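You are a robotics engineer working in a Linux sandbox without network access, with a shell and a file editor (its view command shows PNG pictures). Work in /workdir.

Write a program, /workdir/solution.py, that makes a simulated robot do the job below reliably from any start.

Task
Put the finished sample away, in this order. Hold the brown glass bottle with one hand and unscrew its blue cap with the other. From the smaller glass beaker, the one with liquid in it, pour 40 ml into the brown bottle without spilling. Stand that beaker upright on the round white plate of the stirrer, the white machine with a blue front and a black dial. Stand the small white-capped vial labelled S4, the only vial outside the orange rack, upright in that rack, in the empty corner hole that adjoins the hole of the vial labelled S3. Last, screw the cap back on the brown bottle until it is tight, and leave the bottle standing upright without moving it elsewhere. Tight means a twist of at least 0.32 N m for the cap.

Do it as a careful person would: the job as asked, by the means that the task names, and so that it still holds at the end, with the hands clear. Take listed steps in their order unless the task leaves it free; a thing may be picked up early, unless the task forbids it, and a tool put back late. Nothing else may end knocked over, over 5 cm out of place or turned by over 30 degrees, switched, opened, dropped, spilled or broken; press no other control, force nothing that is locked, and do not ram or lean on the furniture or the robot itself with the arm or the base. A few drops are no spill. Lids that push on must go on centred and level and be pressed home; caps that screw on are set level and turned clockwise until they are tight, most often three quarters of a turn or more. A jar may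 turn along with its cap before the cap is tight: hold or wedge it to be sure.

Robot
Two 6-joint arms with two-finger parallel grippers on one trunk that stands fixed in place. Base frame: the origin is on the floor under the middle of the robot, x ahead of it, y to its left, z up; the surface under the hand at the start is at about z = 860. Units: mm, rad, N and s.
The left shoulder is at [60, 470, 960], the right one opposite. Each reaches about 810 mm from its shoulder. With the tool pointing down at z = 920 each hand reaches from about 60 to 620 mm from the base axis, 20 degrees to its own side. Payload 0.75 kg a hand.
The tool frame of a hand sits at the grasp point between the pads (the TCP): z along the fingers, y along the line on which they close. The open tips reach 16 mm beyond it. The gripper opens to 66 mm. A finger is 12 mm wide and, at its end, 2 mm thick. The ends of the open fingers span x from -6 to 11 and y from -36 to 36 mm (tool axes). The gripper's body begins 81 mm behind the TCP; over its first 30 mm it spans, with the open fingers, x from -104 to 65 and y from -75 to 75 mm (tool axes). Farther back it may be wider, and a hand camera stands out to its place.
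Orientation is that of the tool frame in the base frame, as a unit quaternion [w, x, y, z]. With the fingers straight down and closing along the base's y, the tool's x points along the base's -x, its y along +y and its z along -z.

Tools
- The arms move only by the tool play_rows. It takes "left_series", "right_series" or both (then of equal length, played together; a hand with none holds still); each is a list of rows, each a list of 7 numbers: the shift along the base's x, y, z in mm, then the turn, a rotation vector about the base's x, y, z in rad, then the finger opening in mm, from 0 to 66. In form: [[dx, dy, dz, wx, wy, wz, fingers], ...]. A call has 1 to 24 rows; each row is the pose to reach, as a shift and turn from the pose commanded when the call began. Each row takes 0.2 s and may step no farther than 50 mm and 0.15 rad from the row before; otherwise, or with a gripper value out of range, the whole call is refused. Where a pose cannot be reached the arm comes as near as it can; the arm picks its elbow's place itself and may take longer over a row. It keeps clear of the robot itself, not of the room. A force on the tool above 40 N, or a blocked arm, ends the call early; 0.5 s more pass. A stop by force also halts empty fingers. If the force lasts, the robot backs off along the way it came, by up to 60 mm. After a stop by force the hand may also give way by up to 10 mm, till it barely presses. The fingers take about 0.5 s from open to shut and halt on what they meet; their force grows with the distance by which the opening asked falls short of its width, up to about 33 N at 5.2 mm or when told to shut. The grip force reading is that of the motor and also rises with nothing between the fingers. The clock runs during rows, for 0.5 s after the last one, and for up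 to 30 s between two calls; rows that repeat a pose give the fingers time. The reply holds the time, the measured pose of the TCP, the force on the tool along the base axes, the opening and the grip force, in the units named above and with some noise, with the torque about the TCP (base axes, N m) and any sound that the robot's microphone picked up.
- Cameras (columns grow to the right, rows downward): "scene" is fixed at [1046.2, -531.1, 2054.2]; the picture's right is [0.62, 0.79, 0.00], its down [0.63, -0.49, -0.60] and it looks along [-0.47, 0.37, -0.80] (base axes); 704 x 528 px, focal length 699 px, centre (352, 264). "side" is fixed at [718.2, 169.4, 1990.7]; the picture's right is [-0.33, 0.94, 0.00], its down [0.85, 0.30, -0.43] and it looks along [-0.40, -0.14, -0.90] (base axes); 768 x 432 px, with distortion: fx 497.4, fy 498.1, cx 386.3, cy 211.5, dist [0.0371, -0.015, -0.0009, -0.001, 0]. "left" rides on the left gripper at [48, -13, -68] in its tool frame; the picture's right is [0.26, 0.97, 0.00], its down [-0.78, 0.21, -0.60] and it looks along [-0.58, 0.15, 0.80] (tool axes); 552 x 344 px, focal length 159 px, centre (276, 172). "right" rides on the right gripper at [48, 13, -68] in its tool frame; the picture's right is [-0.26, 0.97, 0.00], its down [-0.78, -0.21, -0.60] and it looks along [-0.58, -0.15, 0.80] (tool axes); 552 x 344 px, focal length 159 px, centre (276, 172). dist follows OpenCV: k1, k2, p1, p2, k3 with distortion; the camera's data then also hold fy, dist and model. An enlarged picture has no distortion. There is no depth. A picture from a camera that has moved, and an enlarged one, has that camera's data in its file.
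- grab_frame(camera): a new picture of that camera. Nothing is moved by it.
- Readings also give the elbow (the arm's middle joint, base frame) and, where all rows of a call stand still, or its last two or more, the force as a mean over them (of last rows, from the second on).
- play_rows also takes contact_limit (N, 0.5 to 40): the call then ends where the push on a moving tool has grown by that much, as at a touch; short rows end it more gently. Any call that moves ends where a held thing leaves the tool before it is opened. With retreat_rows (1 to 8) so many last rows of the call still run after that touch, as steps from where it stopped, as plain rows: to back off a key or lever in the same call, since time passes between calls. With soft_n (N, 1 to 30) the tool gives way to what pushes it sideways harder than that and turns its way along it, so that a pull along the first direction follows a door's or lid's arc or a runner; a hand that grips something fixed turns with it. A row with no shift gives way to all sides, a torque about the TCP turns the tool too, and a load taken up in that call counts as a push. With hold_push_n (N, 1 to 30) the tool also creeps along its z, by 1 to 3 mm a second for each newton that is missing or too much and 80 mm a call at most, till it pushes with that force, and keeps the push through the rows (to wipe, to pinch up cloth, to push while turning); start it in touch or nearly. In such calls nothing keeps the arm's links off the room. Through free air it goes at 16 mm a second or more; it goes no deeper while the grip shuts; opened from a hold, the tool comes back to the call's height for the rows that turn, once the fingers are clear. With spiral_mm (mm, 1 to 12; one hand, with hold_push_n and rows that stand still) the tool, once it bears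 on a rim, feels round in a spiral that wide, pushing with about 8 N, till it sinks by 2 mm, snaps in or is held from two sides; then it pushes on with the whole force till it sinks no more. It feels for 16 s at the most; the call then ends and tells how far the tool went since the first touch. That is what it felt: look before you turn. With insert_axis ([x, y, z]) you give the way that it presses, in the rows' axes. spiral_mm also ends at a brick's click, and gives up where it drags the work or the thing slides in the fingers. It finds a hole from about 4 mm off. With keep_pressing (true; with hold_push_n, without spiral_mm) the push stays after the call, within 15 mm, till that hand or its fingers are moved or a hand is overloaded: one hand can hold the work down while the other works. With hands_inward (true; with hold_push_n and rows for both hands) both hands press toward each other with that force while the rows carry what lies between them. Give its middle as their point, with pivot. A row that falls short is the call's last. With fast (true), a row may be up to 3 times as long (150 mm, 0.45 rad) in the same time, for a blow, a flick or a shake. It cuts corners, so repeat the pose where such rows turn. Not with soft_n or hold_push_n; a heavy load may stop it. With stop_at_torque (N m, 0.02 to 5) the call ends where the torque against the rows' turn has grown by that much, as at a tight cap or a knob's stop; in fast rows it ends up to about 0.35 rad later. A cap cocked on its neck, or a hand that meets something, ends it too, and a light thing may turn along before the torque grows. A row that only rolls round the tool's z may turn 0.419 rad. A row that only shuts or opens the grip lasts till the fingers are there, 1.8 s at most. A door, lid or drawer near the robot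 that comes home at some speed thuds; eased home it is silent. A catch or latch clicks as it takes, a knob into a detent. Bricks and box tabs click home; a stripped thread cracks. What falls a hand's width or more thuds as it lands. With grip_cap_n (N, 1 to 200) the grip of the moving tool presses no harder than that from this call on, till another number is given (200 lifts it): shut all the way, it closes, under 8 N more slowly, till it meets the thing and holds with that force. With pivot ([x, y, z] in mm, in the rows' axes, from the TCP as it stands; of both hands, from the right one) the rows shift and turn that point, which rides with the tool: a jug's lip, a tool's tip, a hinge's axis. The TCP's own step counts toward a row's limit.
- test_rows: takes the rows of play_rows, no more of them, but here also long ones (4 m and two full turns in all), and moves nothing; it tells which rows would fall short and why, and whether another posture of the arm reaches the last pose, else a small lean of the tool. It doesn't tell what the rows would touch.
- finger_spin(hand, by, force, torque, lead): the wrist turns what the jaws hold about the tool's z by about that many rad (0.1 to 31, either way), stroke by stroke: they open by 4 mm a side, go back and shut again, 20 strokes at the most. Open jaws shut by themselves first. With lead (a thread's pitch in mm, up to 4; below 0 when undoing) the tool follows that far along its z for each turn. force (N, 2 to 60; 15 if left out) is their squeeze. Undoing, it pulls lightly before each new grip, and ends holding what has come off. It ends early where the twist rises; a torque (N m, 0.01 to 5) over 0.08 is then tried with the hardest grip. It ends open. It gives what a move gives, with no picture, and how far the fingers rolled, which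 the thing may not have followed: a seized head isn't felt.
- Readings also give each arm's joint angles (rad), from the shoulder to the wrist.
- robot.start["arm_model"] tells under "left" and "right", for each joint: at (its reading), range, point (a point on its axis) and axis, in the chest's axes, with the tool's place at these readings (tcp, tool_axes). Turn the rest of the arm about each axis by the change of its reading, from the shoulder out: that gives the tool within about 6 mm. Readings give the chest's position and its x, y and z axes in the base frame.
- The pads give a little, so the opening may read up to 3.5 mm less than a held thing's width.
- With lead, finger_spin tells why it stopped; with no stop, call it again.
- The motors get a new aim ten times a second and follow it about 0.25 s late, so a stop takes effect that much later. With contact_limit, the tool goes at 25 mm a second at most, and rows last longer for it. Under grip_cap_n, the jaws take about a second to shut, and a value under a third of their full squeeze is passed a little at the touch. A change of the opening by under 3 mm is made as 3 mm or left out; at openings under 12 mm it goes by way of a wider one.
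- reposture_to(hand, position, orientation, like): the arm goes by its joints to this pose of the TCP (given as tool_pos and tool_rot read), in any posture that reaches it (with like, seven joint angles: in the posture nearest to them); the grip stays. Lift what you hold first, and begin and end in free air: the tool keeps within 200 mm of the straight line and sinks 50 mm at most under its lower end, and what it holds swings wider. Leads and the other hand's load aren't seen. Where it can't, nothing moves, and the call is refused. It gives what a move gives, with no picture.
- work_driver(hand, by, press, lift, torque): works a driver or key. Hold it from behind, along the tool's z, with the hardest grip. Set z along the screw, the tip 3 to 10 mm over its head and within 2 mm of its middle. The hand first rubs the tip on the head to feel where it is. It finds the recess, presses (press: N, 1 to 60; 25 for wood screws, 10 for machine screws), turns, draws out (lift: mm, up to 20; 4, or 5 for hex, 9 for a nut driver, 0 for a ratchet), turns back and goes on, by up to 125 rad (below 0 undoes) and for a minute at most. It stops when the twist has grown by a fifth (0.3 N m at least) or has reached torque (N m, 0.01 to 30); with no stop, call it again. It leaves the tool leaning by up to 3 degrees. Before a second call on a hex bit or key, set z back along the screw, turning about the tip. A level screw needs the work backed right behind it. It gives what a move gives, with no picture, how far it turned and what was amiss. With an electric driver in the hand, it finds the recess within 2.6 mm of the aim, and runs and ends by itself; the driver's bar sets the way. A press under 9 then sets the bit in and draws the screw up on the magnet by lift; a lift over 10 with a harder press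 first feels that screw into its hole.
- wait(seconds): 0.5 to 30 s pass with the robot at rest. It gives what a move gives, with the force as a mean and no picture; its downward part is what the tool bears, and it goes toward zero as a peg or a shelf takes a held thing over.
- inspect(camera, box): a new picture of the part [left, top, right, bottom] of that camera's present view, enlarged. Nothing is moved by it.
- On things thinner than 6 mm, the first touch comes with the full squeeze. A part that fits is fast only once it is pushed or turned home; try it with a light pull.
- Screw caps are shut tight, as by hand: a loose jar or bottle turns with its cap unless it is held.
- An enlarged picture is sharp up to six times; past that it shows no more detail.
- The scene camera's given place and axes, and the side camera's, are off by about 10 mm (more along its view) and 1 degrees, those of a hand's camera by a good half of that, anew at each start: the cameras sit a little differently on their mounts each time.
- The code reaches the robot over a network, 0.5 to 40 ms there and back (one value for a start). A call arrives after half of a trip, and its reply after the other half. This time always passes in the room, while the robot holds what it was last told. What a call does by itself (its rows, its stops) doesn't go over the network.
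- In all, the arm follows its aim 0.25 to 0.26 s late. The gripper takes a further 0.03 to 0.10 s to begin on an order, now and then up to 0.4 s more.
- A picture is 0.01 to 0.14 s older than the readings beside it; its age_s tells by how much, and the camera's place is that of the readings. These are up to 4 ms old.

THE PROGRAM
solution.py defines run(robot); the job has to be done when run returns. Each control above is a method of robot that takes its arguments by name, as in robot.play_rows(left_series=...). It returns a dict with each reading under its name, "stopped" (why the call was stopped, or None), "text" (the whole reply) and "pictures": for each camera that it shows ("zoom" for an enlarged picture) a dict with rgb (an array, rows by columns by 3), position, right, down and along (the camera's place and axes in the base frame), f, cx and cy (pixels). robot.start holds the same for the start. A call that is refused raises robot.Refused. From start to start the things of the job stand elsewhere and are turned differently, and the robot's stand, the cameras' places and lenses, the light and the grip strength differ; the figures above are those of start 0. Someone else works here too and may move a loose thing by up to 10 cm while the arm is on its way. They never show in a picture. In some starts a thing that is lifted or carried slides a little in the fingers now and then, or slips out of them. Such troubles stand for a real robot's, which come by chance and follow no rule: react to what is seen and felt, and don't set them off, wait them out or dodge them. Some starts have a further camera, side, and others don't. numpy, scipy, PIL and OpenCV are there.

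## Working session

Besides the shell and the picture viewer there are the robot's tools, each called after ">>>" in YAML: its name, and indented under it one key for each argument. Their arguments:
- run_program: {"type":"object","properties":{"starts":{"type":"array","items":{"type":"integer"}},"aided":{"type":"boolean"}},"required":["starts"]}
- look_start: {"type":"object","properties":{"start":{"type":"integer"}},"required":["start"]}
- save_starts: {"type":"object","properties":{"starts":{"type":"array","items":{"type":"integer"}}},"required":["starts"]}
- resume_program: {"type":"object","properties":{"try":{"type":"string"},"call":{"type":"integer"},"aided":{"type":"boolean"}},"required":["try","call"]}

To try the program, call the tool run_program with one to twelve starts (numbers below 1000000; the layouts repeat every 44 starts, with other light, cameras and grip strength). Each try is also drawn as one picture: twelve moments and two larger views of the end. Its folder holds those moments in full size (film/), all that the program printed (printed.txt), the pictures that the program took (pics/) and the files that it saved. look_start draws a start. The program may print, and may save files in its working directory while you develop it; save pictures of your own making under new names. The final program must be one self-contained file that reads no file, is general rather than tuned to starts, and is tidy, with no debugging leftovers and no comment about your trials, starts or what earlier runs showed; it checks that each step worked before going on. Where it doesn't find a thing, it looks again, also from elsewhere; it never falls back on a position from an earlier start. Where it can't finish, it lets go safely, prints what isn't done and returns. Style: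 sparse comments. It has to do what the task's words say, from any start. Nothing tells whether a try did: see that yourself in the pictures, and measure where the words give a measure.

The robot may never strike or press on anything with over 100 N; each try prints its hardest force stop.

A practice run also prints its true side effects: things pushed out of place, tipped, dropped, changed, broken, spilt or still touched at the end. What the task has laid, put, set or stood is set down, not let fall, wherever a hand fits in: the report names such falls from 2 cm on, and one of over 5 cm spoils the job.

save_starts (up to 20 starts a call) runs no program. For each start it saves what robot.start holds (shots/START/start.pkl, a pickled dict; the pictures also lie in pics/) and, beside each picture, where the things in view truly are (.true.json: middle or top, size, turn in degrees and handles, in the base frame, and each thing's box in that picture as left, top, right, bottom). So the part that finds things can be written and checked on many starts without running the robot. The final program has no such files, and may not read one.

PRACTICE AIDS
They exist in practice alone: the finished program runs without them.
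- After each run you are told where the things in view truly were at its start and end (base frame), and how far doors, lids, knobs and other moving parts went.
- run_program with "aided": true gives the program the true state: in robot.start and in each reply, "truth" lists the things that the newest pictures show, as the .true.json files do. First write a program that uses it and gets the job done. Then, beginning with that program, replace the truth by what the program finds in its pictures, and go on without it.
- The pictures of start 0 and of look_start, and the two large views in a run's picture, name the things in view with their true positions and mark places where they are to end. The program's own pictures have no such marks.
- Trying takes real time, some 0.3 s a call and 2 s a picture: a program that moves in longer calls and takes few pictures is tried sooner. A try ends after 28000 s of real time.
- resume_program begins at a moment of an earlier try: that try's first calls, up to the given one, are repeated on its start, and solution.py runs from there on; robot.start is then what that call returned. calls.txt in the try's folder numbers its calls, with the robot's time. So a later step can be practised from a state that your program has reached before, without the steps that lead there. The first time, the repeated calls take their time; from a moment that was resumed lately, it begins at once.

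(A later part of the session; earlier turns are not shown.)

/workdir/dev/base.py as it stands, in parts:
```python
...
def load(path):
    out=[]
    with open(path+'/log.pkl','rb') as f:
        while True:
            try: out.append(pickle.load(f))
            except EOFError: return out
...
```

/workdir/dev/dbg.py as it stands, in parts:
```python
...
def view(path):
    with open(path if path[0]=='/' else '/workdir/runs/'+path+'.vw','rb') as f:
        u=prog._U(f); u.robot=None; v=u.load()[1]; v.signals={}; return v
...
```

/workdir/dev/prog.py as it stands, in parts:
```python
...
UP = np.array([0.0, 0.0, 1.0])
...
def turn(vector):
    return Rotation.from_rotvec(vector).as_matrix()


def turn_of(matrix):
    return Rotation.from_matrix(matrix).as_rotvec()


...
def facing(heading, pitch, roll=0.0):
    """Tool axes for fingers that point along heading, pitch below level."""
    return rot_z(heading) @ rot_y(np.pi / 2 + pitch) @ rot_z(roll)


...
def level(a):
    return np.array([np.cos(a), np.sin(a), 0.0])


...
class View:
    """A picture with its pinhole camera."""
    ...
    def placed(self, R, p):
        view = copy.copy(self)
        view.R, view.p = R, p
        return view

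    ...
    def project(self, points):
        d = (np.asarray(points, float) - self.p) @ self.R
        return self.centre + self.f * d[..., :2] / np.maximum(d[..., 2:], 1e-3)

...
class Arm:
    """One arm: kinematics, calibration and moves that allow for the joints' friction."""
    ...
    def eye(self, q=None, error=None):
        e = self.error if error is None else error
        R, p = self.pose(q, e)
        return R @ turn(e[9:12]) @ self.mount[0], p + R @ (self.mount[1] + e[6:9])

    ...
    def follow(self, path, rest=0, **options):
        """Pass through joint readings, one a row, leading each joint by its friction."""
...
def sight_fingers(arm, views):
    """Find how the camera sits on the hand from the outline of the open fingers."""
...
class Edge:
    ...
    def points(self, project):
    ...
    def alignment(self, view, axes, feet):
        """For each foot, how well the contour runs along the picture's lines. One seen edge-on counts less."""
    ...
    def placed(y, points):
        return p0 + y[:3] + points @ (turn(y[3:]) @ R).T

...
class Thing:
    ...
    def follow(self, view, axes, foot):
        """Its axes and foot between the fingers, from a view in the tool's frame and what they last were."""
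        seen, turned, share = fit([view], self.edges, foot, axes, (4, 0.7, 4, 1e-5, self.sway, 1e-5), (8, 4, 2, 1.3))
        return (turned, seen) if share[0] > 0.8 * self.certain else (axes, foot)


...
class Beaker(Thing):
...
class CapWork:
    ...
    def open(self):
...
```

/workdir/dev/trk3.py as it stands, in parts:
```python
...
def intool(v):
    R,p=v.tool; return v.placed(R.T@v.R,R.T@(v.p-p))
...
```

View /workdir/runs/062_start303/film.png

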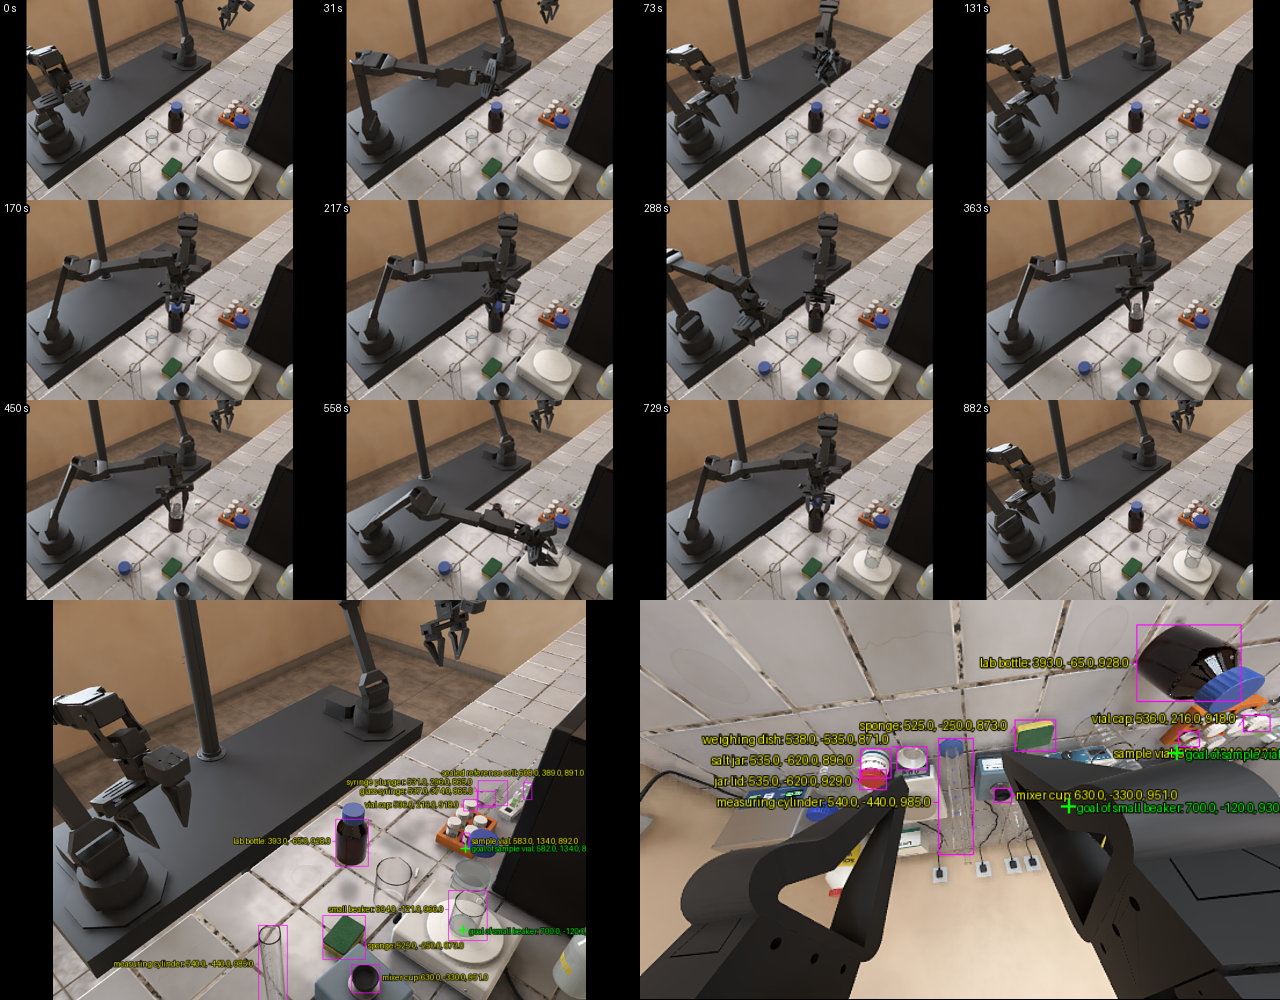

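```bash
cd /workdir; cat tools/m.py; grep -n inspect runs/062_start303/calls.txt | awk '{print $1,$2}' | cut -d: -f2 > /tmp/a.txt; ls runs/062_start303/pics/*zoom.png | xargs -n1 basename > /tmp/b.txt; paste /tmp/a.txt /tmp/b.txt | sed -n 36,90p | column -c 200
```

```text
import sys,glob,cv2,numpy as np
cols=int(sys.argv[1]); w=int(sys.argv[2]); fs=[f for a in sys.argv[3:] for f in sorted(glob.glob(a if a[0]=='/' else '/workdir/runs/'+a))]
ims=[cv2.imread(f) for f in fs]; ims=[cv2.resize(i,(w,int(i.shape[0]*w/i.shape[1])),interpolation=cv2.INTER_AREA) for i in ims]; h=max(i.shape[0] for i in ims)
W=np.zeros((h*((len(ims)+cols-1)//cols),w*min(cols,len(ims)),3),np.uint8)
for k,(i,f) in enumerate(zip(ims,fs)):
    cv2.putText(i,'/'.join(f.split('/')[-2:])[4:-4],(3,12),0,.42,(0,255,255),1); W[k//cols*h:k//cols*h+i.shape[0],k%cols*w:k%cols*w+w]=i
cv2.imwrite('/workdir/v/a.png',W)bash: column: command not found
```

```bash
cd /workdir; paste /tmp/a.txt /tmp/b.txt | sed -n 36,90p | tr '\n' '|'
```

```text
118 268.1	142_zoom.png|119 268.2	143_zoom.png|143 309.7	170_zoom.png|145 310.9	172_zoom.png|148 313.9	175_zoom.png|150 315.7	177_zoom.png|151 315.8	178_zoom.png|153 318.1	180_zoom.png|154 318.1	181_zoom.png|155 318.2	182_zoom.png|157 321.6	184_zoom.png|159 323.6	187_zoom.png|161 326.2	189_zoom.png|167 335.6	195_zoom.png|171 344.9	200_zoom.png|172 345.6	201_zoom.png|174 348.6	203_zoom.png|176 350.3	205_zoom.png|183 372.9	213_zoom.png|185 375.4	215_zoom.png|187 377.9	217_zoom.png|203 403.6	235_zoom.png|205 405.5	237_zoom.png|206 405.5	238_zoom.png|208 407.8	240_zoom.png|209 407.8	241_zoom.png|210 407.9	242_zoom.png|212 411.3	244_zoom.png|214 413.3	246_zoom.png|216 415.9	248_zoom.png|222 425.4	255_zoom.png|226 434.6	259_zoom.png|227 435.3	260_zoom.png|229 438.3	262_zoom.png|231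 440.0	264_zoom.png|237 459.8	271_zoom.png|239 462.2	273_zoom.png|241 464.8	275_zoom.png|258 493.4	293_zoom.png|260 495.2	295_zoom.png|261 495.2	296_zoom.png|263 497.4	298_zoom.png|264 497.5	299_zoom.png|265 497.6	300_zoom.png|269 504.2	305_zoom.png|271 506.8	307_zoom.png|273 508.6	309_zoom.png|274 508.7	310_zoom.png|276 510.9	312_zoom.png|277 511.0	313_zoom.png|279 513.4	315_zoom.png|281 515.4	317_zoom.png|283 518.0	319_zoom.png|289 527.4	325_zoom.png|293 534.7	330_zoom.png|
```

```bash
cd /workdir; python3 tools/m.py 3 552 062_start303/pics/{195,203,205,255,262,264,271,178,238,296,182,242,300}_zoom.png
```

```text
(no output)
```

View /workdir/v/a.png

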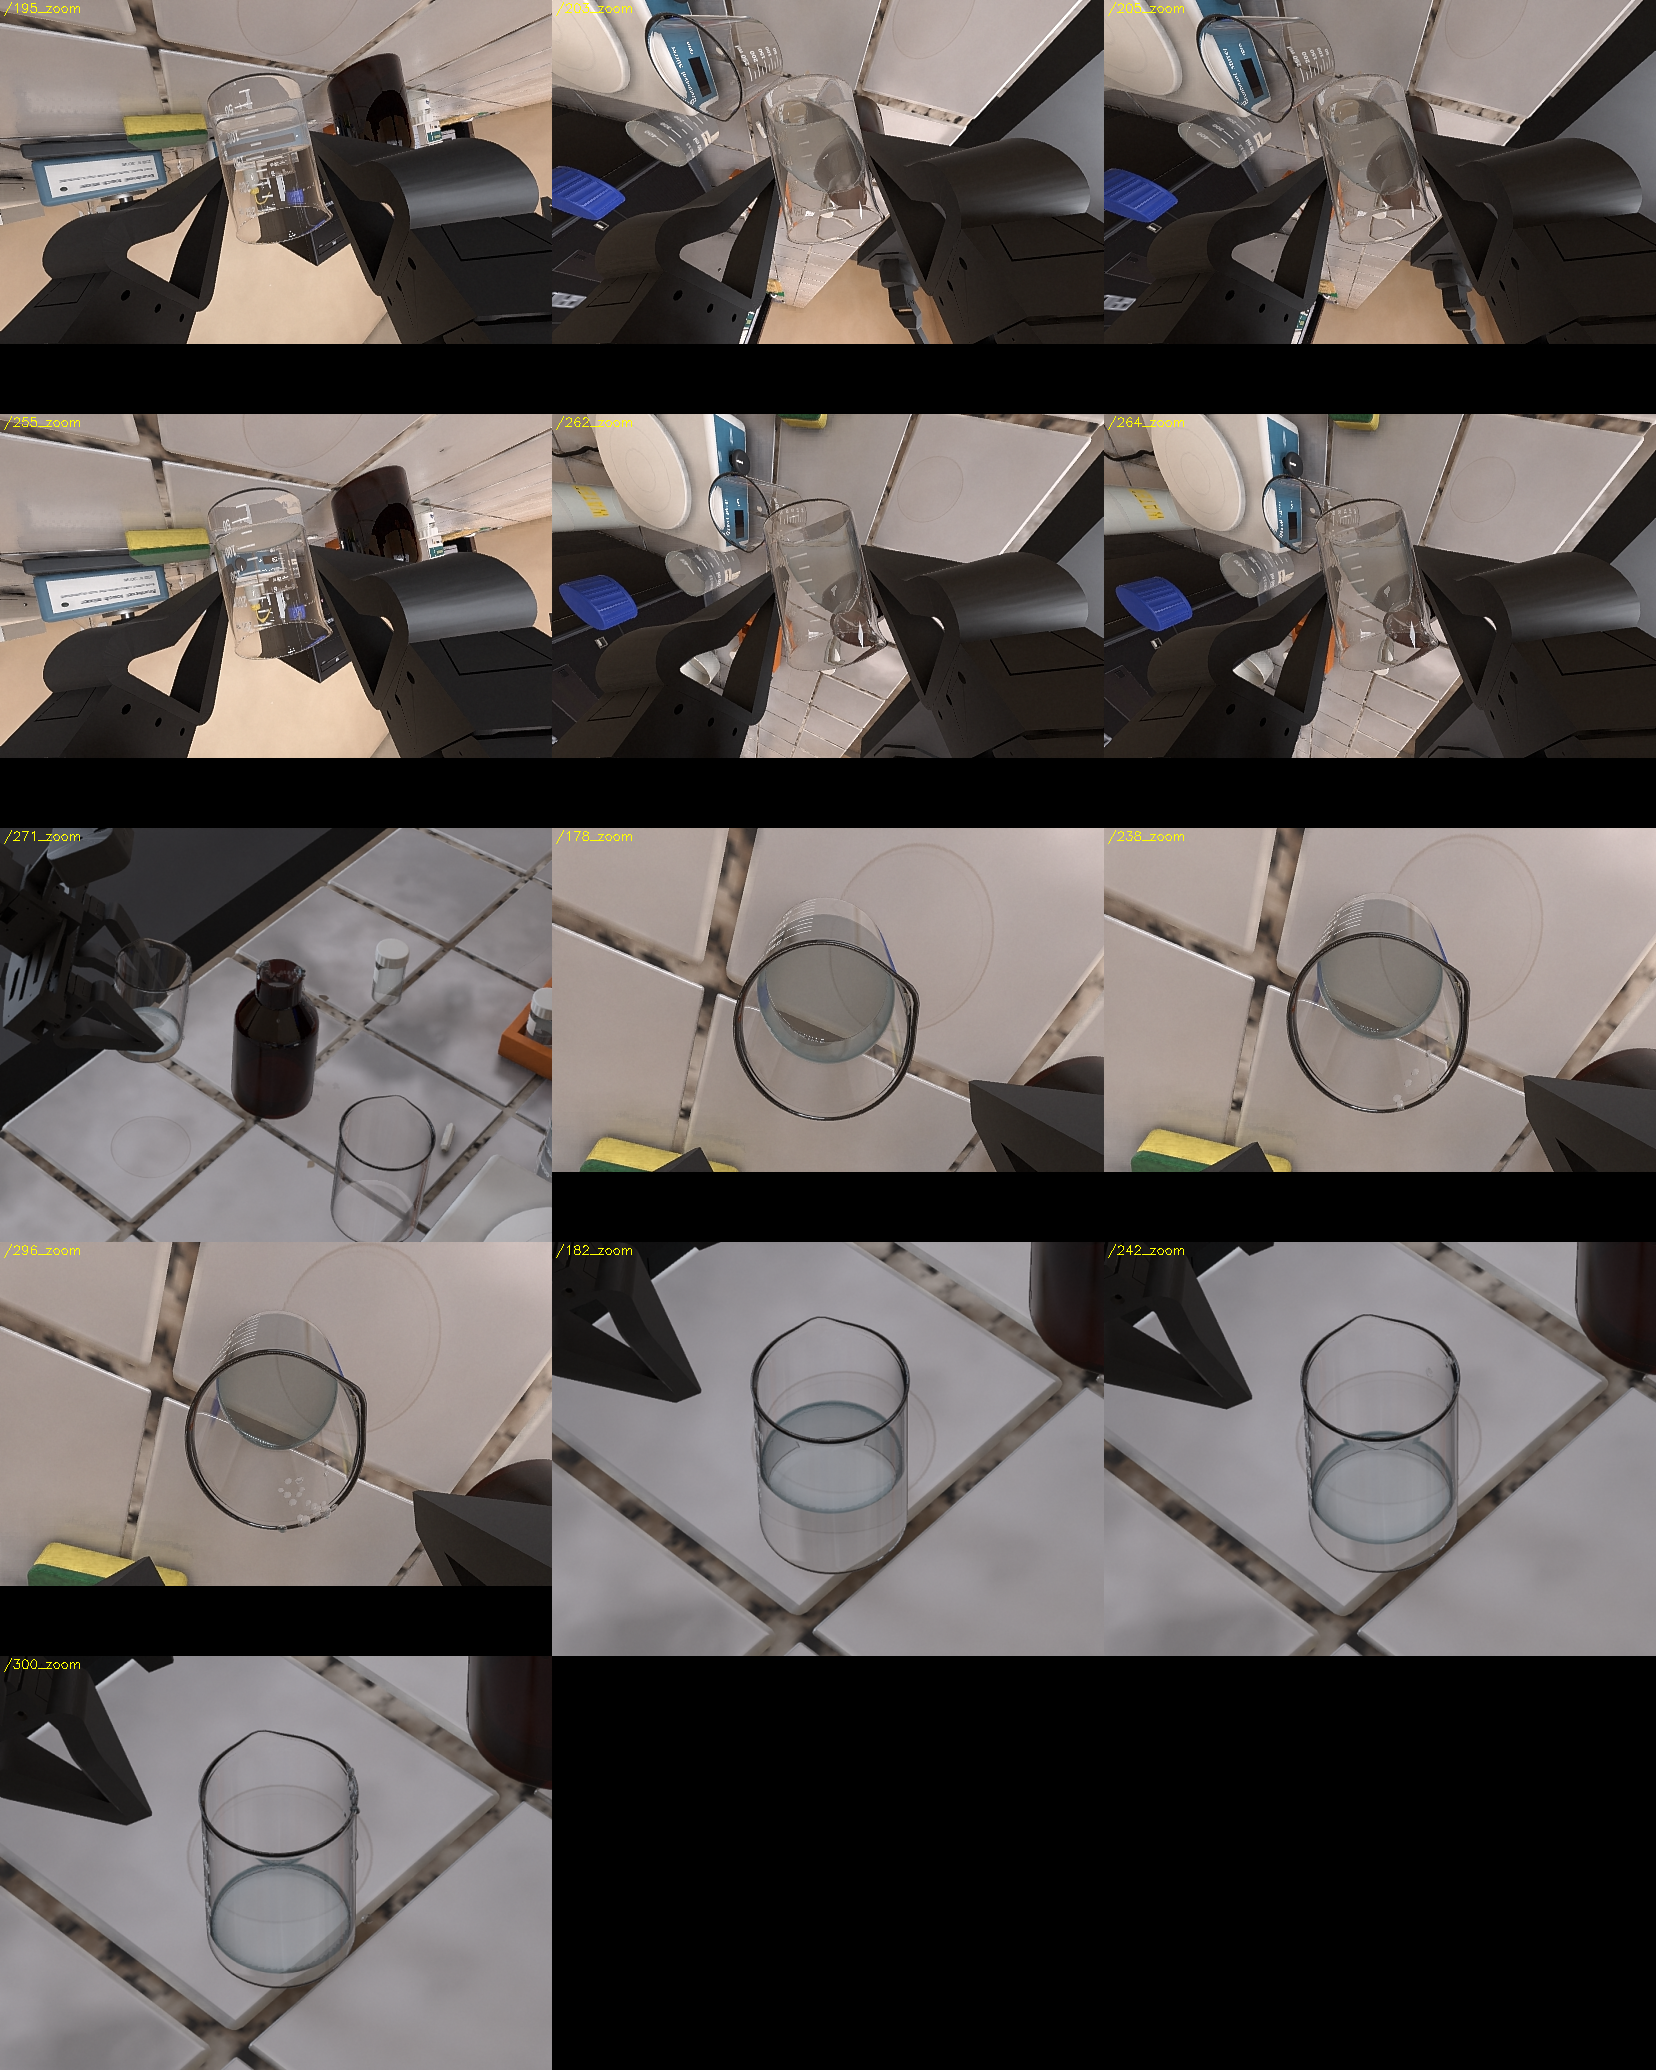

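```bash
cd /workdir; cat runs/062_start303/pics/262_zoom.json; echo; cat dev/harness.py | head -80; cat dev/trk4.py
```

```text
{"position": [419.0, -147.0, 1090.9], "right": [-0.9272, -0.29, -0.2372], "down": [-0.3619, 0.8571, 0.3666], "along": [0.097, 0.4257, -0.8996], "f": 158.8, "cx": 276.0, "cy": 172.0, "age_s": 0.037}


import pickle, os, time, sys
np.set_printoptions(precision=1,suppress=True,linewidth=200)
class Log:
    def __init__(s,robot):
        s.r=robot; s.start=robot.start; s.Refused=robot.Refused; s.n=0; s.last=robot.start; s.truth={}
        s.add('start',{},robot.start)
    def add(s,n,kw,o):
        o2=dict(o); o2['pictures']={c:{k:v for k,v in p.items() if k!='rgb'} for c,p in o.get('pictures',{}).items()}
        for t in o.get('truth',[])[::-1]: s.truth[t['name']]=t
        s.vial=s.truth.get('sample vial')
        with open('log.pkl','ab') as f: pickle.dump(dict(call=n,kw=kw,out=o2,n=s.n),f)
    def __getattr__(s,n):
        if n.startswith('__'): raise AttributeError(n)
        def f(**kw):
            o=getattr(s.r,n)(**kw); s.n+=1; s.add(n,kw,o)
            if 'left_tool_pos' in o: s.last=o
            return o
        return f
class _P(pickle.Pickler):
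    def persistent_id(s,o):
        if isinstance(o,Log): return 'robot'
        if isinstance(o,Edge):
            for k,e in enumerate(Bottle.BODY+Bottle.NECK):
                if o is e: return 'edg:%d'%k
        if isinstance(o,(type,type(save))) and o.__name__ in globals() and globals()[o.__name__] is o and o.__module__==__name__: return 'cls:'+o.__name__
class _U(pickle.Unpickler):
    def persistent_load(s,i): return s.robot if i=='robot' else (Bottle.BODY+Bottle.NECK)[int(i[4:])] if i[:3]=='edg' else globals()[i[4:]]
def save(r,name,obj):
    with open(name+'.st','wb') as f: _P(f).dump((r.n,obj))
def restore(r,path):
    with open('/workdir/runs/'+path+'.st' if path[0]!='/' else path,'rb') as f:
        u=_U(f); u.robot=r; n,obj=u.load()
    if r is not None: r.n=n
    return obj
def keep(name,view):
    with open(name+'.vw','wb') as f: _P(f).dump((0,view))
def shot(name,view): cv2.imwrite(name+'.png',view.rgb[...,::-1]); keep(name,view)
def tr(r,*names):
    r.grab_frame(camera='scene')
    return ' '.join('%s %s y%d t%d'%(n[:6],[int(x) for x in r.truth[n]['centre']],r.truth[n]['yaw'],r.truth[n]['tilt']) for n in names)
def ft(a): return np.r_[a.reply[a.side+'_ft_force']],'T%+.2f'%a.reply[a.side+'_ft_torque'][2]
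def extra(o): return [l for l in o['text'].split('\n') if not l.startswith(('left_','right_','chest','t:')) and 'joints allow' not in l]
from dbg import *
from trk3 import intool
B=Beaker()
n=0
for f in sorted(sum([glob.glob('/workdir/runs/%s/f*_r_Beaker.vw'%a) for a in sys.argv[1:]],[])):
    v=view(f); ax,ft=B.follow(intool(v),*v.seat); R,p=v.tool; n+=1
    t=lambda a:np.degrees(np.arccos(min(1,(R@a)[2,2])))
    tt=v.truth and v.truth['tilt']
    if ft is not v.seat[1] or (tt is not None and abs(t(ax)-tt)>4):
        print(f[14:-12],'NEW' if ft is not v.seat[1] else 'same','turn',np.degrees(turn_of(ax@v.seat[0].T)),'tilt old %.1f new %.1f true %s'%(t(v.seat[0]),t(ax),tt), v.truth and (p+R@(ft+36*ax[:,2])-v.truth['centre']))
print(n)
```

```bash
cd /workdir/dev; cat dbg.py trk3.py | head -60; cat > off.py <<'E'
from dbg import *
import json, pickle
def pic(run,n):
    d=json.load(open('/workdir/runs/%s/pics/%03d_zoom.json'%(run,n))); d['rgb']=cv2.imread('/workdir/runs/%s/pics/%03d_zoom.png'%(run,n))[...,::-1].copy(); return View(d)
class Fake: pass
def arm_for(run,tour):
    r=Fake(); r.start=pickle.load(open('/workdir/shots/3/start.pkl','rb')); a=Arm(r,'right')
    sight_fingers(a,[pic(run,n) for n in tour]); return a
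def intool2(a,v): 
    e=a.error; return v.placed(turn(e[9:12])@a.mount[0],a.mount[1]+e[6:9])
def seat0():
    R=facing(0,np.radians(35)); up=R.T@UP; ah=R.T@level(0); return np.column_stack([ah,np.cross(up,ah),up]),-38*up
E
cat > o1.py <<'E'
from off import *
run='062_start303'; a=arm_for(run,[11,13,16,18,21,23,26,28,31,33,35]); print(a.error[6:12]*[1,1,1,57,57,57])
B=Beaker(); ims=[]
for n in (195,200,203,205,255,259,262,264):
    v=intool2(a,pic(run,n)); s=seat0(); ax,ft=B.follow(v,*s)
    print(n,ft is s[1],np.degrees(turn_of(ax@s[0].T)),ft-s[1])
    im=cv2.resize(v.rgb,None,fx=3,fy=3,interpolation=cv2.INTER_CUBIC)
    for (A,F),c in ((s,(255,0,0)),((ax,ft),(0,255,0))):
        for e in B.edges:
            for q in v.project(F+e.points(lambda c:v.project(F+c@A.T))@A.T)*3-.5: cv2.circle(im,(int(q[0]),int(q[1])),1,c,-1)
    ims.append(im[170:830,560:1060])
cv2.imwrite('/workdir/v/a.png',np.vstack([np.hstack(ims[:4]),np.hstack(ims[4:])])[...,::-1])
E
python3 o1.py
```

```text
import sys; sys.path.insert(0,'/workdir/dev')
from prog import *
import prog, glob
def view(path):
    with open(path if path[0]=='/' else '/workdir/runs/'+path+'.vw','rb') as f:
        u=prog._U(f); u.robot=None; v=u.load()[1]; v.signals={}; return v
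def logs(run):
    out=[]
    with open('/workdir/runs/'+run+'/log.pkl','rb') as f:
        while True:
            try: out.append(pickle.load(f))
            except EOFError: return out
def circ(c,r,n=90):
    a=np.linspace(0,2*np.pi,n); return np.array(c)+r*np.c_[np.cos(a),np.sin(a),0*a]
def overlay(v,curves,scale=1,col=(255,0,0)):
    im=cv2.resize(v.rgb,None,fx=scale,fy=scale,interpolation=cv2.INTER_CUBIC).copy()
    for c in curves:
        for p in v.project(c)*scale-.5: 
            if abs(p).max()<5000: cv2.circle(im,(int(p[0]*16),int(p[1]*16)),10,col,-1,cv2.LINE_AA,4)
    return im
def show(ims,cols=3,w=640,out='/workdir/v/a.png'):
    ims=[cv2.resize(i,(w,int(i.shape[0]*w/i.shape[1])),interpolation=cv2.INTER_AREA) for i in ims]; h=max(i.shape[0] for i in ims)
    W=np.zeros((h*((len(ims)+cols-1)//cols),w*min(cols,len(ims)),3),np.uint8)
    for k,i in enumerate(ims): W[k//cols*h:k//cols*h+i.shape[0],k%cols*w:k%cols*w+w]=i if i.ndim==3 else i[...,None]
    cv2.imwrite(out,W[...,::-1])
DS=[2,3,5,11,13,14,16,19,25,31,35]
def data(s):
    b,L,R,D=restore(None,'020_start%d/data'%s); A={'left':L,'right':R}
    def fresh(v): v.signals={}; return v
    for a,v in D['cal']: fresh(v)
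    D['views']=[fresh(v.placed(*A[a].eye(v.q))) for a,v in D['cal']]+[fresh(b.overview)]
    for k in ('ks','br','bl','rack','vial','label'):
        if k in D: fresh(D[k])
    for v in D['k']: fresh(v)
    return b,L,R,D
def drawfit(v,edges,p,R=np.eye(3),reach=1.5,scale=1.5):
    im=cv2.resize(v.rgb,None,fx=scale,fy=scale,interpolation=cv2.INTER_CUBIC).copy(); place=lambda c:p+c@R.T
    def dots(uv,col,r):
        for q in uv*scale-.5:
            if abs(q).max()<5000: cv2.circle(im,(int(q[0]*16),int(q[1]*16)),r,col,-1,cv2.LINE_AA,4)
    for e in edges:
        dots(v.project(place(e.points(lambda c:v.project(place(c))))),(255,0,0),14)
        dots(e.seek(v,place,reach)[1],(0,255,0),14)
    return im
from dbg import *
from scipy.optimize import minimize
B=Beaker()
def analyse(view,axes,foot):
    def seat(x):
        swing = turn(np.radians([x[4], x[0], 0]))
        up = swing @ axes[:, 2]
        return swing @ axes, swing @ foot - np.outer(x[1], up) + np.outer(x[2], np.cross([0, 1, 0], up)) + [0, x[3], 0]
    def misfit(x):
        aligned = np.mean([edge.alignment(view, *seat(x)) for edge in B.edges], axis=0)
        return 4e-5 * x[0] ** 2 + 0.0012 * x[2] ** 2 + 0.004 * (x[3] ** 2 + x[4] ** 2) - aligned
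    def refined(x):
        return minimize(lambda y: misfit(y)[0], x, method='Nelder-Mead', options=dict(initial_simplex=np.vstack([x, x + np.eye(5)]), xatol=0.1, fatol=1e-3))
    drops, depths = np.mgrid[-9:42, -9:10].reshape(2, -1)
    turns = np.arange(-46, 19, 2)
    M = np.array([misfit([a, drops, depths, 0, 0]) for a in turns])
[ 2.9  3.4 -8.3 -0.3 -0.3 -0.2]
195 True [0. 0. 0.] [0. 0. 0.]
200 True [0. 0. 0.] [0. 0. 0.]
203 True [0. 0. 0.] [0. 0. 0.]
205 True [0. 0. 0.] [0. 0. 0.]
255 True [0. 0. 0.] [0. 0. 0.]
259 False [-0.2 -4.4  0. ] [-5.5 -0.6 -2.3]
262 False [ 0.7 -4.2 -0. ] [-5.2 -0.3 -3. ]
264 False [ 0.8 -4.  -0. ] [-5.2 -0.2 -3.1]
```

View /workdir/v/a.png

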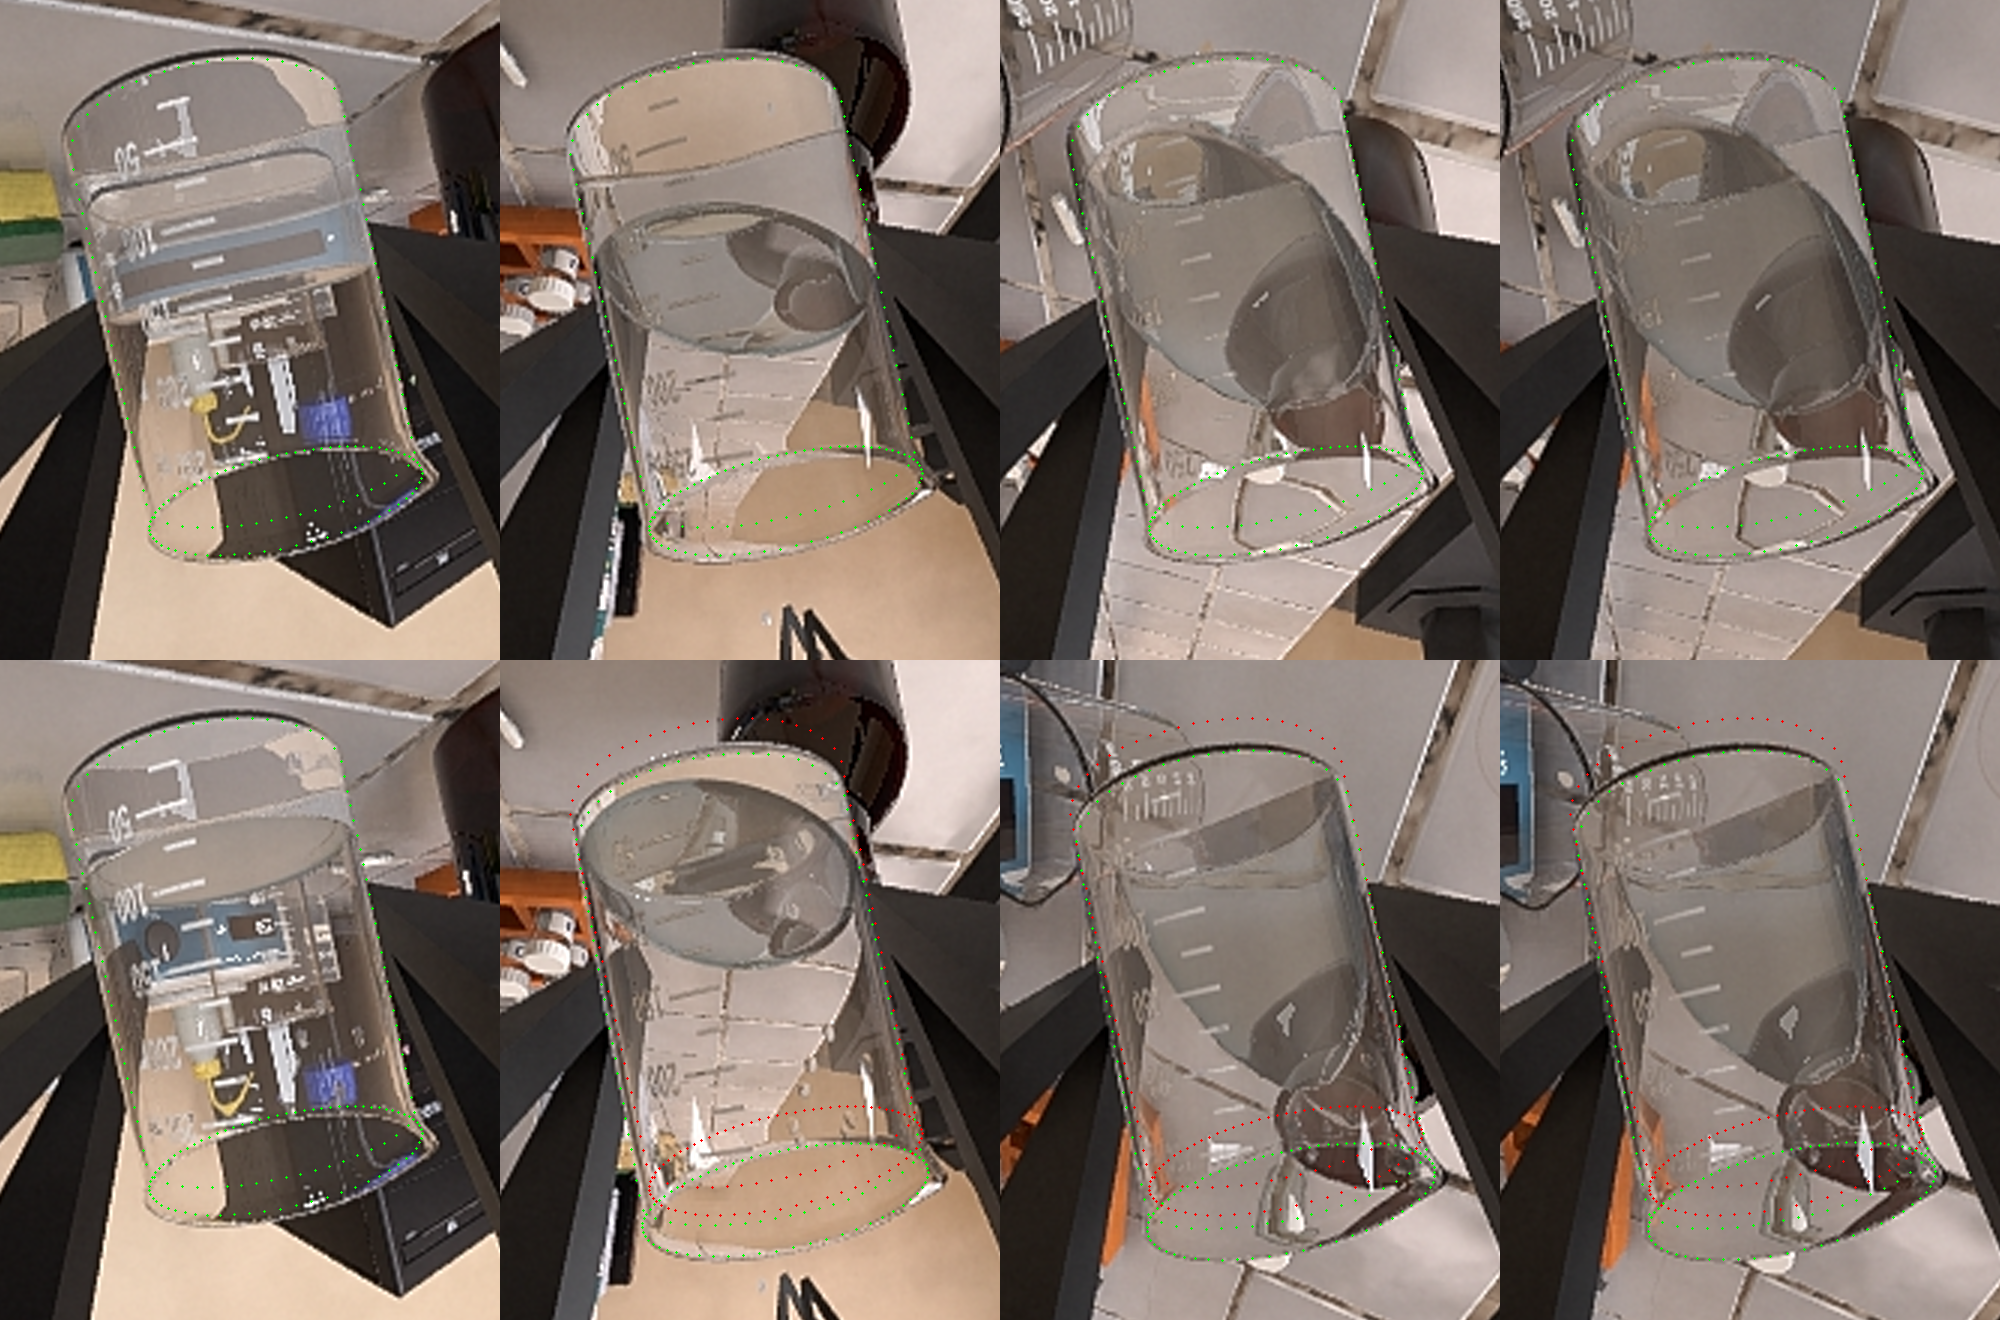

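```bash
cd /workdir/dev; cat > o2.py <<'E'
from dbg import *
from trk3 import intool
import collections,os
B=Beaker()
def free(view,axes,foot,x0=None):
    def seat(x):
        swing = turn(np.radians([x[4], x[0], 0]))
        up = swing @ axes[:, 2]
        return swing @ axes, swing @ foot - np.outer(x[1], up) + np.outer(x[2], np.cross([0, 1, 0], up)) + [0, x[3], 0]
    def misfit(x):
        aligned = np.mean([edge.alignment(view, *seat(x)) for edge in B.edges], axis=0)
        return 4e-5 * x[0] ** 2 + 0.0012 * x[2] ** 2 + 0.004 * (x[3] ** 2 + x[4] ** 2) - aligned
    def refined(x):
        return minimize(lambda y: misfit(y)[0], x, method='Nelder-Mead', options=dict(initial_simplex=np.vstack([x, x + np.eye(5)]), xatol=0.1, fatol=1e-3))
    r=refined(np.zeros(5)); return r.x,r.fun
for d in sorted(sum([glob.glob('/workdir/runs/%s*/'%a) for a in sys.argv[1:]],[])):
    out=[]
    for f in sorted(glob.glob(d+'f*_r_Beaker.vw')):
        v=view(f); R,p=v.tool
        if not v.truth: continue
        x,fun=free(intool(v),*v.seat)
        t=lambda a:np.degrees(np.arccos(min(1,(R@a)[2,2])))
        out.append('%+.1f(%+.0f)'%(x[0],v.truth['tilt']-t(v.seat[0])))
    print(d[14:],' '.join(out))
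E
python3 o2.py 061 060 057; cd ..; grep -h "review Beaker.*NEW" runs/05[0-9]*/log.txt runs/06[01]*/log.txt | cut -c1-170
```

```text
057_start176/ -0.9(-0) -2.6(-4) -0.4(-1) -0.6(-0) -1.8(-1) -0.4(-0) -0.7(+0) -1.2(-0) -0.4(-0) -0.5(+0) -9.8(+28) +2.3(+1)
057_start177/ -1.2(-0) -1.4(+0) +1.1(-0) +0.6(-1) -0.8(+1) -1.1(-0) -0.9(+0) -0.8(+0)
057_start178/ -0.5(-0) +1.1(+0) -1.0(+0) -1.8(-0) -0.7(-0) -1.3(-0) -1.4(+0) -1.1(-0)
057_start179/ -0.7(-0) -1.1(-0) +0.2(+0) +0.6(+0) -0.6(-0) -1.0(-0) -1.2(-0) -1.0(+1)
057_start180/ -0.7(+1) +0.3(-0) +0.2(+0) +0.3(+0) -1.1(-0) -1.5(-0) -1.0(-0) -0.8(-0)
057_start181/ -0.9(-0) -2.0(-0) -2.4(+0) -2.3(+0) -2.0(+2) -1.1(+0) -1.7(-0) -4.0(+2)
057_start182/ -0.4(-0) +0.3(+0) +0.4(-0) -0.0(+0) -0.7(+1) -0.5(-0) -0.1(+0) -0.0(+1) +0.5(+1) -0.9(-0) -0.8(+0) +1.9(-0) +0.7(-0)
057_start183/ -2.1(-0) -1.9(-0) -1.5(-0) -0.3(+0) -1.6(+0) -2.3(-0) -1.7(+0) -1.9(+1)
057_start184/ -1.3(-0)
057_start185/ -1.2(-0) +0.2(+0) -1.4(-0) -1.5(-0) -0.9(-0) +1.7(+0) +0.0(-0) -3.8(+2) -1.6(-0) -1.2(-0) -0.5(-0)
057_start186/ -0.8(-0) +1.0(+0) -1.3(+0) -1.0(-0) -2.0(-0) -0.9(-0) -1.4(-1) -1.0(-0)
057_start187/ -1.1(-0) +0.1(+0) +0.5(-0) +0.8(+0) -1.4(-0) -1.3(-0) -2.3(-0) -0.8(+1)
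060_start188/ -3.2(+1) -0.7(-0) -0.5(+0) -0.6(+0) -1.8(+1) -2.2(-0) -1.5(-0) -2.0(-0)
060_start189/ -1.4(-0) -1.2(-0) -1.5(+0) +1.0(-1) -1.9(+1) -1.1(-0) -1.8(-0) -1.5(-1) -1.4(-1) -1.8(+0) -1.4(-0) -0.9(-0) -2.2(+0)
060_start190/ -1.4(-0) -1.3(+0) -2.4(+0) -2.5(+0) -1.0(+0) -0.9(-0) +2.8(+1) +2.3(-0)
060_start191/ -0.9(-0) +1.2(+0) -0.2(-0) +1.3(+0) -1.1(-0) -1.3(-0) -0.8(-0) -1.3(+1)
060_start192/ -0.7(-0) +0.5(+0) +0.1(-0) -0.3(-1) -1.0(-1) -1.3(-0) +1.3(-1) -3.4(-0) +0.1(-1) -2.1(-0) -2.5(+0) -1.1(-0) -1.1(-0)
060_start193/ -0.8(+1) -1.2(+0) -0.4(-0) +0.1(-0) -0.8(-1) -1.1(+0) -5.3(-6) +0.3(-1) +0.8(-1) -3.8(+2) -1.4(+1) -0.9(-0) -1.4(+1)
060_start194/ -1.4(+0) -1.6(+0) -1.1(-0) -2.4(+0) -1.9(-0) -0.9(+0) -0.4(-0) +0.4(+0) -1.9(+0) -2.2(+1) -1.1(+0) -1.2(+0)
060_start195/ -1.5(+1) +0.5(+0) -1.8(-0) -1.9(-0) -3.5(+2) -1.0(-0) -0.5(-3) -3.5(-3) -0.1(+1) -0.6(+2) -1.9(-0) -1.6(-1) -1.9(+1)
060_start196/ -1.1(-0) -2.6(-1) -1.6(-3) -0.6(+2) -7.1(+6) -0.2(+0) -1.3(+0) -1.1(+0) -0.7(+0) -0.8(-0) -1.2(-0) -1.4(+0) -0.7(-0) -0.7(-0)
060_start197/ -1.4(-0) -0.7(+1) -1.4(+1) +0.6(+0) -0.4(-0) -0.6(+0) -1.3(+1) -1.2(-0) -1.6(-0) -1.3(-1)
060_start198/ -2.4(-0) +0.3(+1) +0.1(+1) +0.1(+1) -0.2(+2) -1.4(+0) -2.3(-0) +0.3(+0) +1.3(+0) -1.5(-0) -1.6(-0) -1.5(-0) -2.0(+1)
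060_start199/ -0.7(-0) -0.4(+0) -1.0(-0) -0.9(+0) -0.0(+0) -1.1(-0) -1.1(-0) -1.0(-0)
061_start200/ -0.5(-0) -0.5(-0) -0.4(-1) -0.0(-0) -0.9(-0) -1.3(+1) -0.8(-0) -0.9(-0)
061_start201/ -0.9(-0) -0.5(-0) -1.1(+0) -2.0(-0) -2.2(-0) -1.2(-0) -1.2(+0) -0.9(-0)
061_start202/ +0.6(-0) -0.5(+0) -0.2(-1) +0.1(-0) +0.8(-0) -1.7(+1) -1.5(-0) -1.6(-0)
061_start203/ -1.8(+0) +0.8(+0) +0.3(+0) -0.6(-1) -4.1(+3) -0.8(-0) -0.4(-1) -0.5(-1) -1.1(-1) -1.7(+1) -1.5(-0) +0.6(+1) +0.2(+1)
061_start204/ +0.2(+1) -2.1(-0) +0.6(+2) +1.1(+2) +0.9(+2) -0.7(+1) -0.4(+0) -0.3(-0)
061_start205/ -1.1(-0) +1.0(-0) +0.2(-0) -0.2(-0) -0.9(+0) -1.7(-0) +1.3(+0) -1.3(+0) -0.4(+0) -0.9(-0) -1.2(-0) +0.4(+0) +0.1(+0) +0.4(-0) -1.0(-1) -1.5(-0) -0.6(+0) -0.7(+0)
061_start206/ -1.1(-0) -2.2(+0) -0.0(+0) -1.2(+0) -0.7(-0) -1.0(-0) -0.6(-0) -1.0(-0)
061_start231/ -0.9(-0) +0.6(+1) +0.3(+0) -0.2(+1) -2.0(+1) -0.7(-0) +0.4(+0) -1.3(+0) -2.3(+0) -2.0(-0) -1.5(-0) -1.0(+0) -1.0(-0)
061_start233/ -1.2(-0) -0.2(-0) +1.5(-0) +0.6(-1) -1.0(-0) -1.4(-0) -0.6(-1) +0.7(-0) +0.7(-1) -1.3(+0) -1.0(-0) -0.9(-0) -1.1(-0)
061_start234/ -0.7(-0) +0.4(+0) -0.5(-0) -0.3(-0) -1.5(+0) -1.4(-0) +0.7(-1) -0.9(+0) -0.8(+0) -1.9(+1) -1.9(+18) -0.7(+4) -1.5(-0) -1.1(-0) -3.9(+2)
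061_start236/ -2.3(-0) +0.2(+0) -0.6(-0) -0.9(+0) -2.5(-0) -1.9(-0) -1.9(-0) -1.1(+1)
061_start238/ -2.4(-0) +0.0(+0) -0.7(+0) -0.4(+0) -1.1(+1) -0.7(-0) -1.0(+0) -1.6(-1)
[190 t354] review Beaker put<set_aside NEW turn [-0.  -3.8 -0. ] foot [-1.2  0.2  1.2] err [-13.6  -1.8   5.3] tilt 3.93 3
[161 t333] review Beaker put<pour NEW turn [-0.2 -2.7 -0. ] foot [ 1.1  0.5 -3.4] err [2.3 1.1 2.5] tilt 3.42 2
[143 t293] review Beaker lift<pour NEW turn [-1.4 -0.3 -0. ] foot [21.4  0.7 16.1] err [-3.   2.5  1.4] tilt 0.66 3
[187 t356] review Beaker put<set_aside NEW turn [-0.1 -5.9 -0. ] foot [-0.5  0.4  1.7] err [-8.8 -3.5  3.8] tilt 6.46 6
[222 t412] review Beaker tip<g NEW turn [ 1.3 -4.8  0. ] foot [-0.6  0.1  2.2] err [-8.1 -1.8  2.2] tilt 24.91 26
[177 t375] review Beaker put<pour NEW turn [ 0.9 -3.4  0. ] foot [-1.1 -0.2  1.4] err [8.  0.4 1.5] tilt 3.45 1
[261 t514] review Beaker lift<carry_to_plate NEW turn [ 1.3 -3.1  0. ] foot [-1.6 -0.3  0.3] err [8.2 1.1 2.2] tilt 3.45 1
[139 t289] review Beaker lift<pour NEW turn [ 0.5 -0.7  0. ] foot [-3.4 -0.1 -2. ] err [-11.4  -5.    3.1] tilt 1.28 0
[155 t324] review Beaker put<pour NEW turn [ 0.7 -5.   0. ] foot [-5.1 -0.1  0.5] err [-13.8  -1.9   3. ] tilt 4.12 2
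[182 t368] review Beaker lift<pour NEW turn [ 0.3 -2.6  0. ] foot [-2.   0.1  6. ] err [-10.8  -5.1  16.5] tilt 2.77 9
[188 t376] review Beaker put<set_aside NEW turn [ -0. -10.   0.] foot [ 2.8  0.5 18.1] err [-11.   -2.5   3.4] tilt 7.52 7
[230 t440] review Beaker tip<g NEW turn [ 0.3 -8.1  0. ] foot [-2.6  0.1  2. ] err [-8.9 -0.8  2.9] tilt 58.62 60
[324 t617] review Beaker carry_to_plate<stand NEW turn [-0.2 -6.2  0. ] foot [-0.3  0.5 -0.3] err [-12.3  -8.    4.1] tilt 6.42 6
[162 t310] review Beaker tip<g NEW turn [ 0.3 -2.6  0. ] foot [-3.1  0.5  0.2] err [-5.8  0.3  1.9] tilt 25.90 25
[287 t515] review Beaker lift<carry_to_plate NEW turn [  0.3 -32.1  -0. ] foot [-8.3 -0.4 21.8] err [-3.   1.9  2.3] tilt 32.31 28
[296 t528] review Beaker put<set_aside NEW turn [  0.3 -78.1   0.1] foot [-35.2  -0.4  21.2] err [-2.2  3.  -4.6] tilt 45.60 1
[179 t340] review Beaker put<pour NEW turn [-0.3 -0.9  0. ] foot [-11.8  -0.4  -0.8] err [-3.3 -8.6  2.1] tilt 0.47 2
[237 t417] review Beaker put<carry_to_plate NEW turn [ 0.7 -3.9  0. ] foot [-5.2 -0.5 -0.5] err [ -2.6 -11.    2. ] tilt 4.08 2
[242 t447] review Beaker put<pour NEW turn [ 0.2 -3.8  0. ] foot [-1.6  1.   1.8] err [-3.3 -2.   1.1] tilt 3.66 2
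[286 t513] review Beaker lift<carry_to_plate NEW turn [  1.2 -29.9   0. ] foot [-1.  -0.3 20.6] err [-6.6  0.4  1.6] tilt 30.11 30
[295 t525] review Beaker put<set_aside NEW turn [  1.1 -31.5   0. ] foot [-1.7  0.1 18.4] err [-6.1  0.5  2. ] tilt 1.87 2
[166 t316] review Beaker tip<g NEW turn [-1.2 -0.7 -0. ] foot [-1.4  0.1  4.4] err [-2.1  6.2  1.3] tilt 28.40 29
[208 t385] review Beaker tip<g NEW turn [ 0.5 -5.7  0. ] foot [ 5.2 -0.3  6.4] err [ 1.7 -2.9  1.8] tilt 23.60 23
[222 t410] review Beaker put<pour NEW turn [ 1.  -9.3 -0. ] foot [ 4.8 -0.9  6.8] err [ 0.6 -3.1  2.2] tilt 3.48 3
[170 t330] review Beaker put<pour NEW turn [-0.3 -3.5  0. ] foot [-3.2  0.   6.1] err [-6.8  1.2  1.4] tilt 3.10 2
[213 t390] review Beaker tip<g NEW turn [-0.1 -3.5  0. ] foot [-2.1  0.3  4.2] err [-7.9  2.7 -0.8] tilt 66.33 67
[181 t347] review Beaker tip<g NEW turn [ 0.5 -2.2  0. ] foot [ 2.2 -0.  -4.1] err [-2.4  4.9  1.7] tilt 26.99 28
[184 t351] review Beaker tip<g NEW turn [-0.5 -5.3  0. ] foot [ 4.2  0.6 -6.5] err [-2.3  4.5  0.8] tilt 50.45 51
[236 t428] review Beaker lift<pour NEW turn [ 1.  -6.4 -0. ] foot [23.5 -1.1 24.9] err [-1.8  2.7  1.7] tilt 6.98 7
[163 t313] review Beaker lift<pour NEW turn [ 0.9 -0.4  0. ] foot [12.4 -0.4 11.4] err [-3.2 -0.5  2.1] tilt 0.49 0
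[155 t300] review Beaker lift<pour NEW turn [-0.6 -2.2 -0. ] foot [-2.8 -0.1 -1.6] err [5.3 4.8 3.1] tilt 1.87 0
[195 t390] review Beaker put<pour NEW turn [ 0.6 -4.1  0. ] foot [-3.7  0.1  6.8] err [-2.5  6.3  1.6] tilt 4.09 3
[304 t545] review Beaker carry_to_plate<stand NEW turn [0.2 0.4 0. ] foot [2.5 0.3 3.5] err [-2.9  7.6  2.4] tilt 0.53 1
[165 t318] review Beaker tip<g NEW turn [ 0.2 -2.1  0. ] foot [-6.4  0.3  3.6] err [-9.  -2.   2.8] tilt 27.11 29
[239 t449] review Beaker tip<g NEW turn [-1.2 -1.  -0. ] foot [ 2.  -0.2 -4.7] err [-2.2 -2.2  2.1] tilt 28.03 28
[309 t548] review Beaker lift<carry_to_plate NEW turn [ -0.3 -13.1  -0. ] foot [ 4.8 -1.3 14.2] err [ 0.7 -0.5  1.9] tilt 13.37 18
[372 t643] review Beaker put<carry_to_plate NEW turn [-1.  -3.4  0. ] foot [-1.8  0.1 -0.5] err [-2.1 -0.9  3.3] tilt 3.64 2
```

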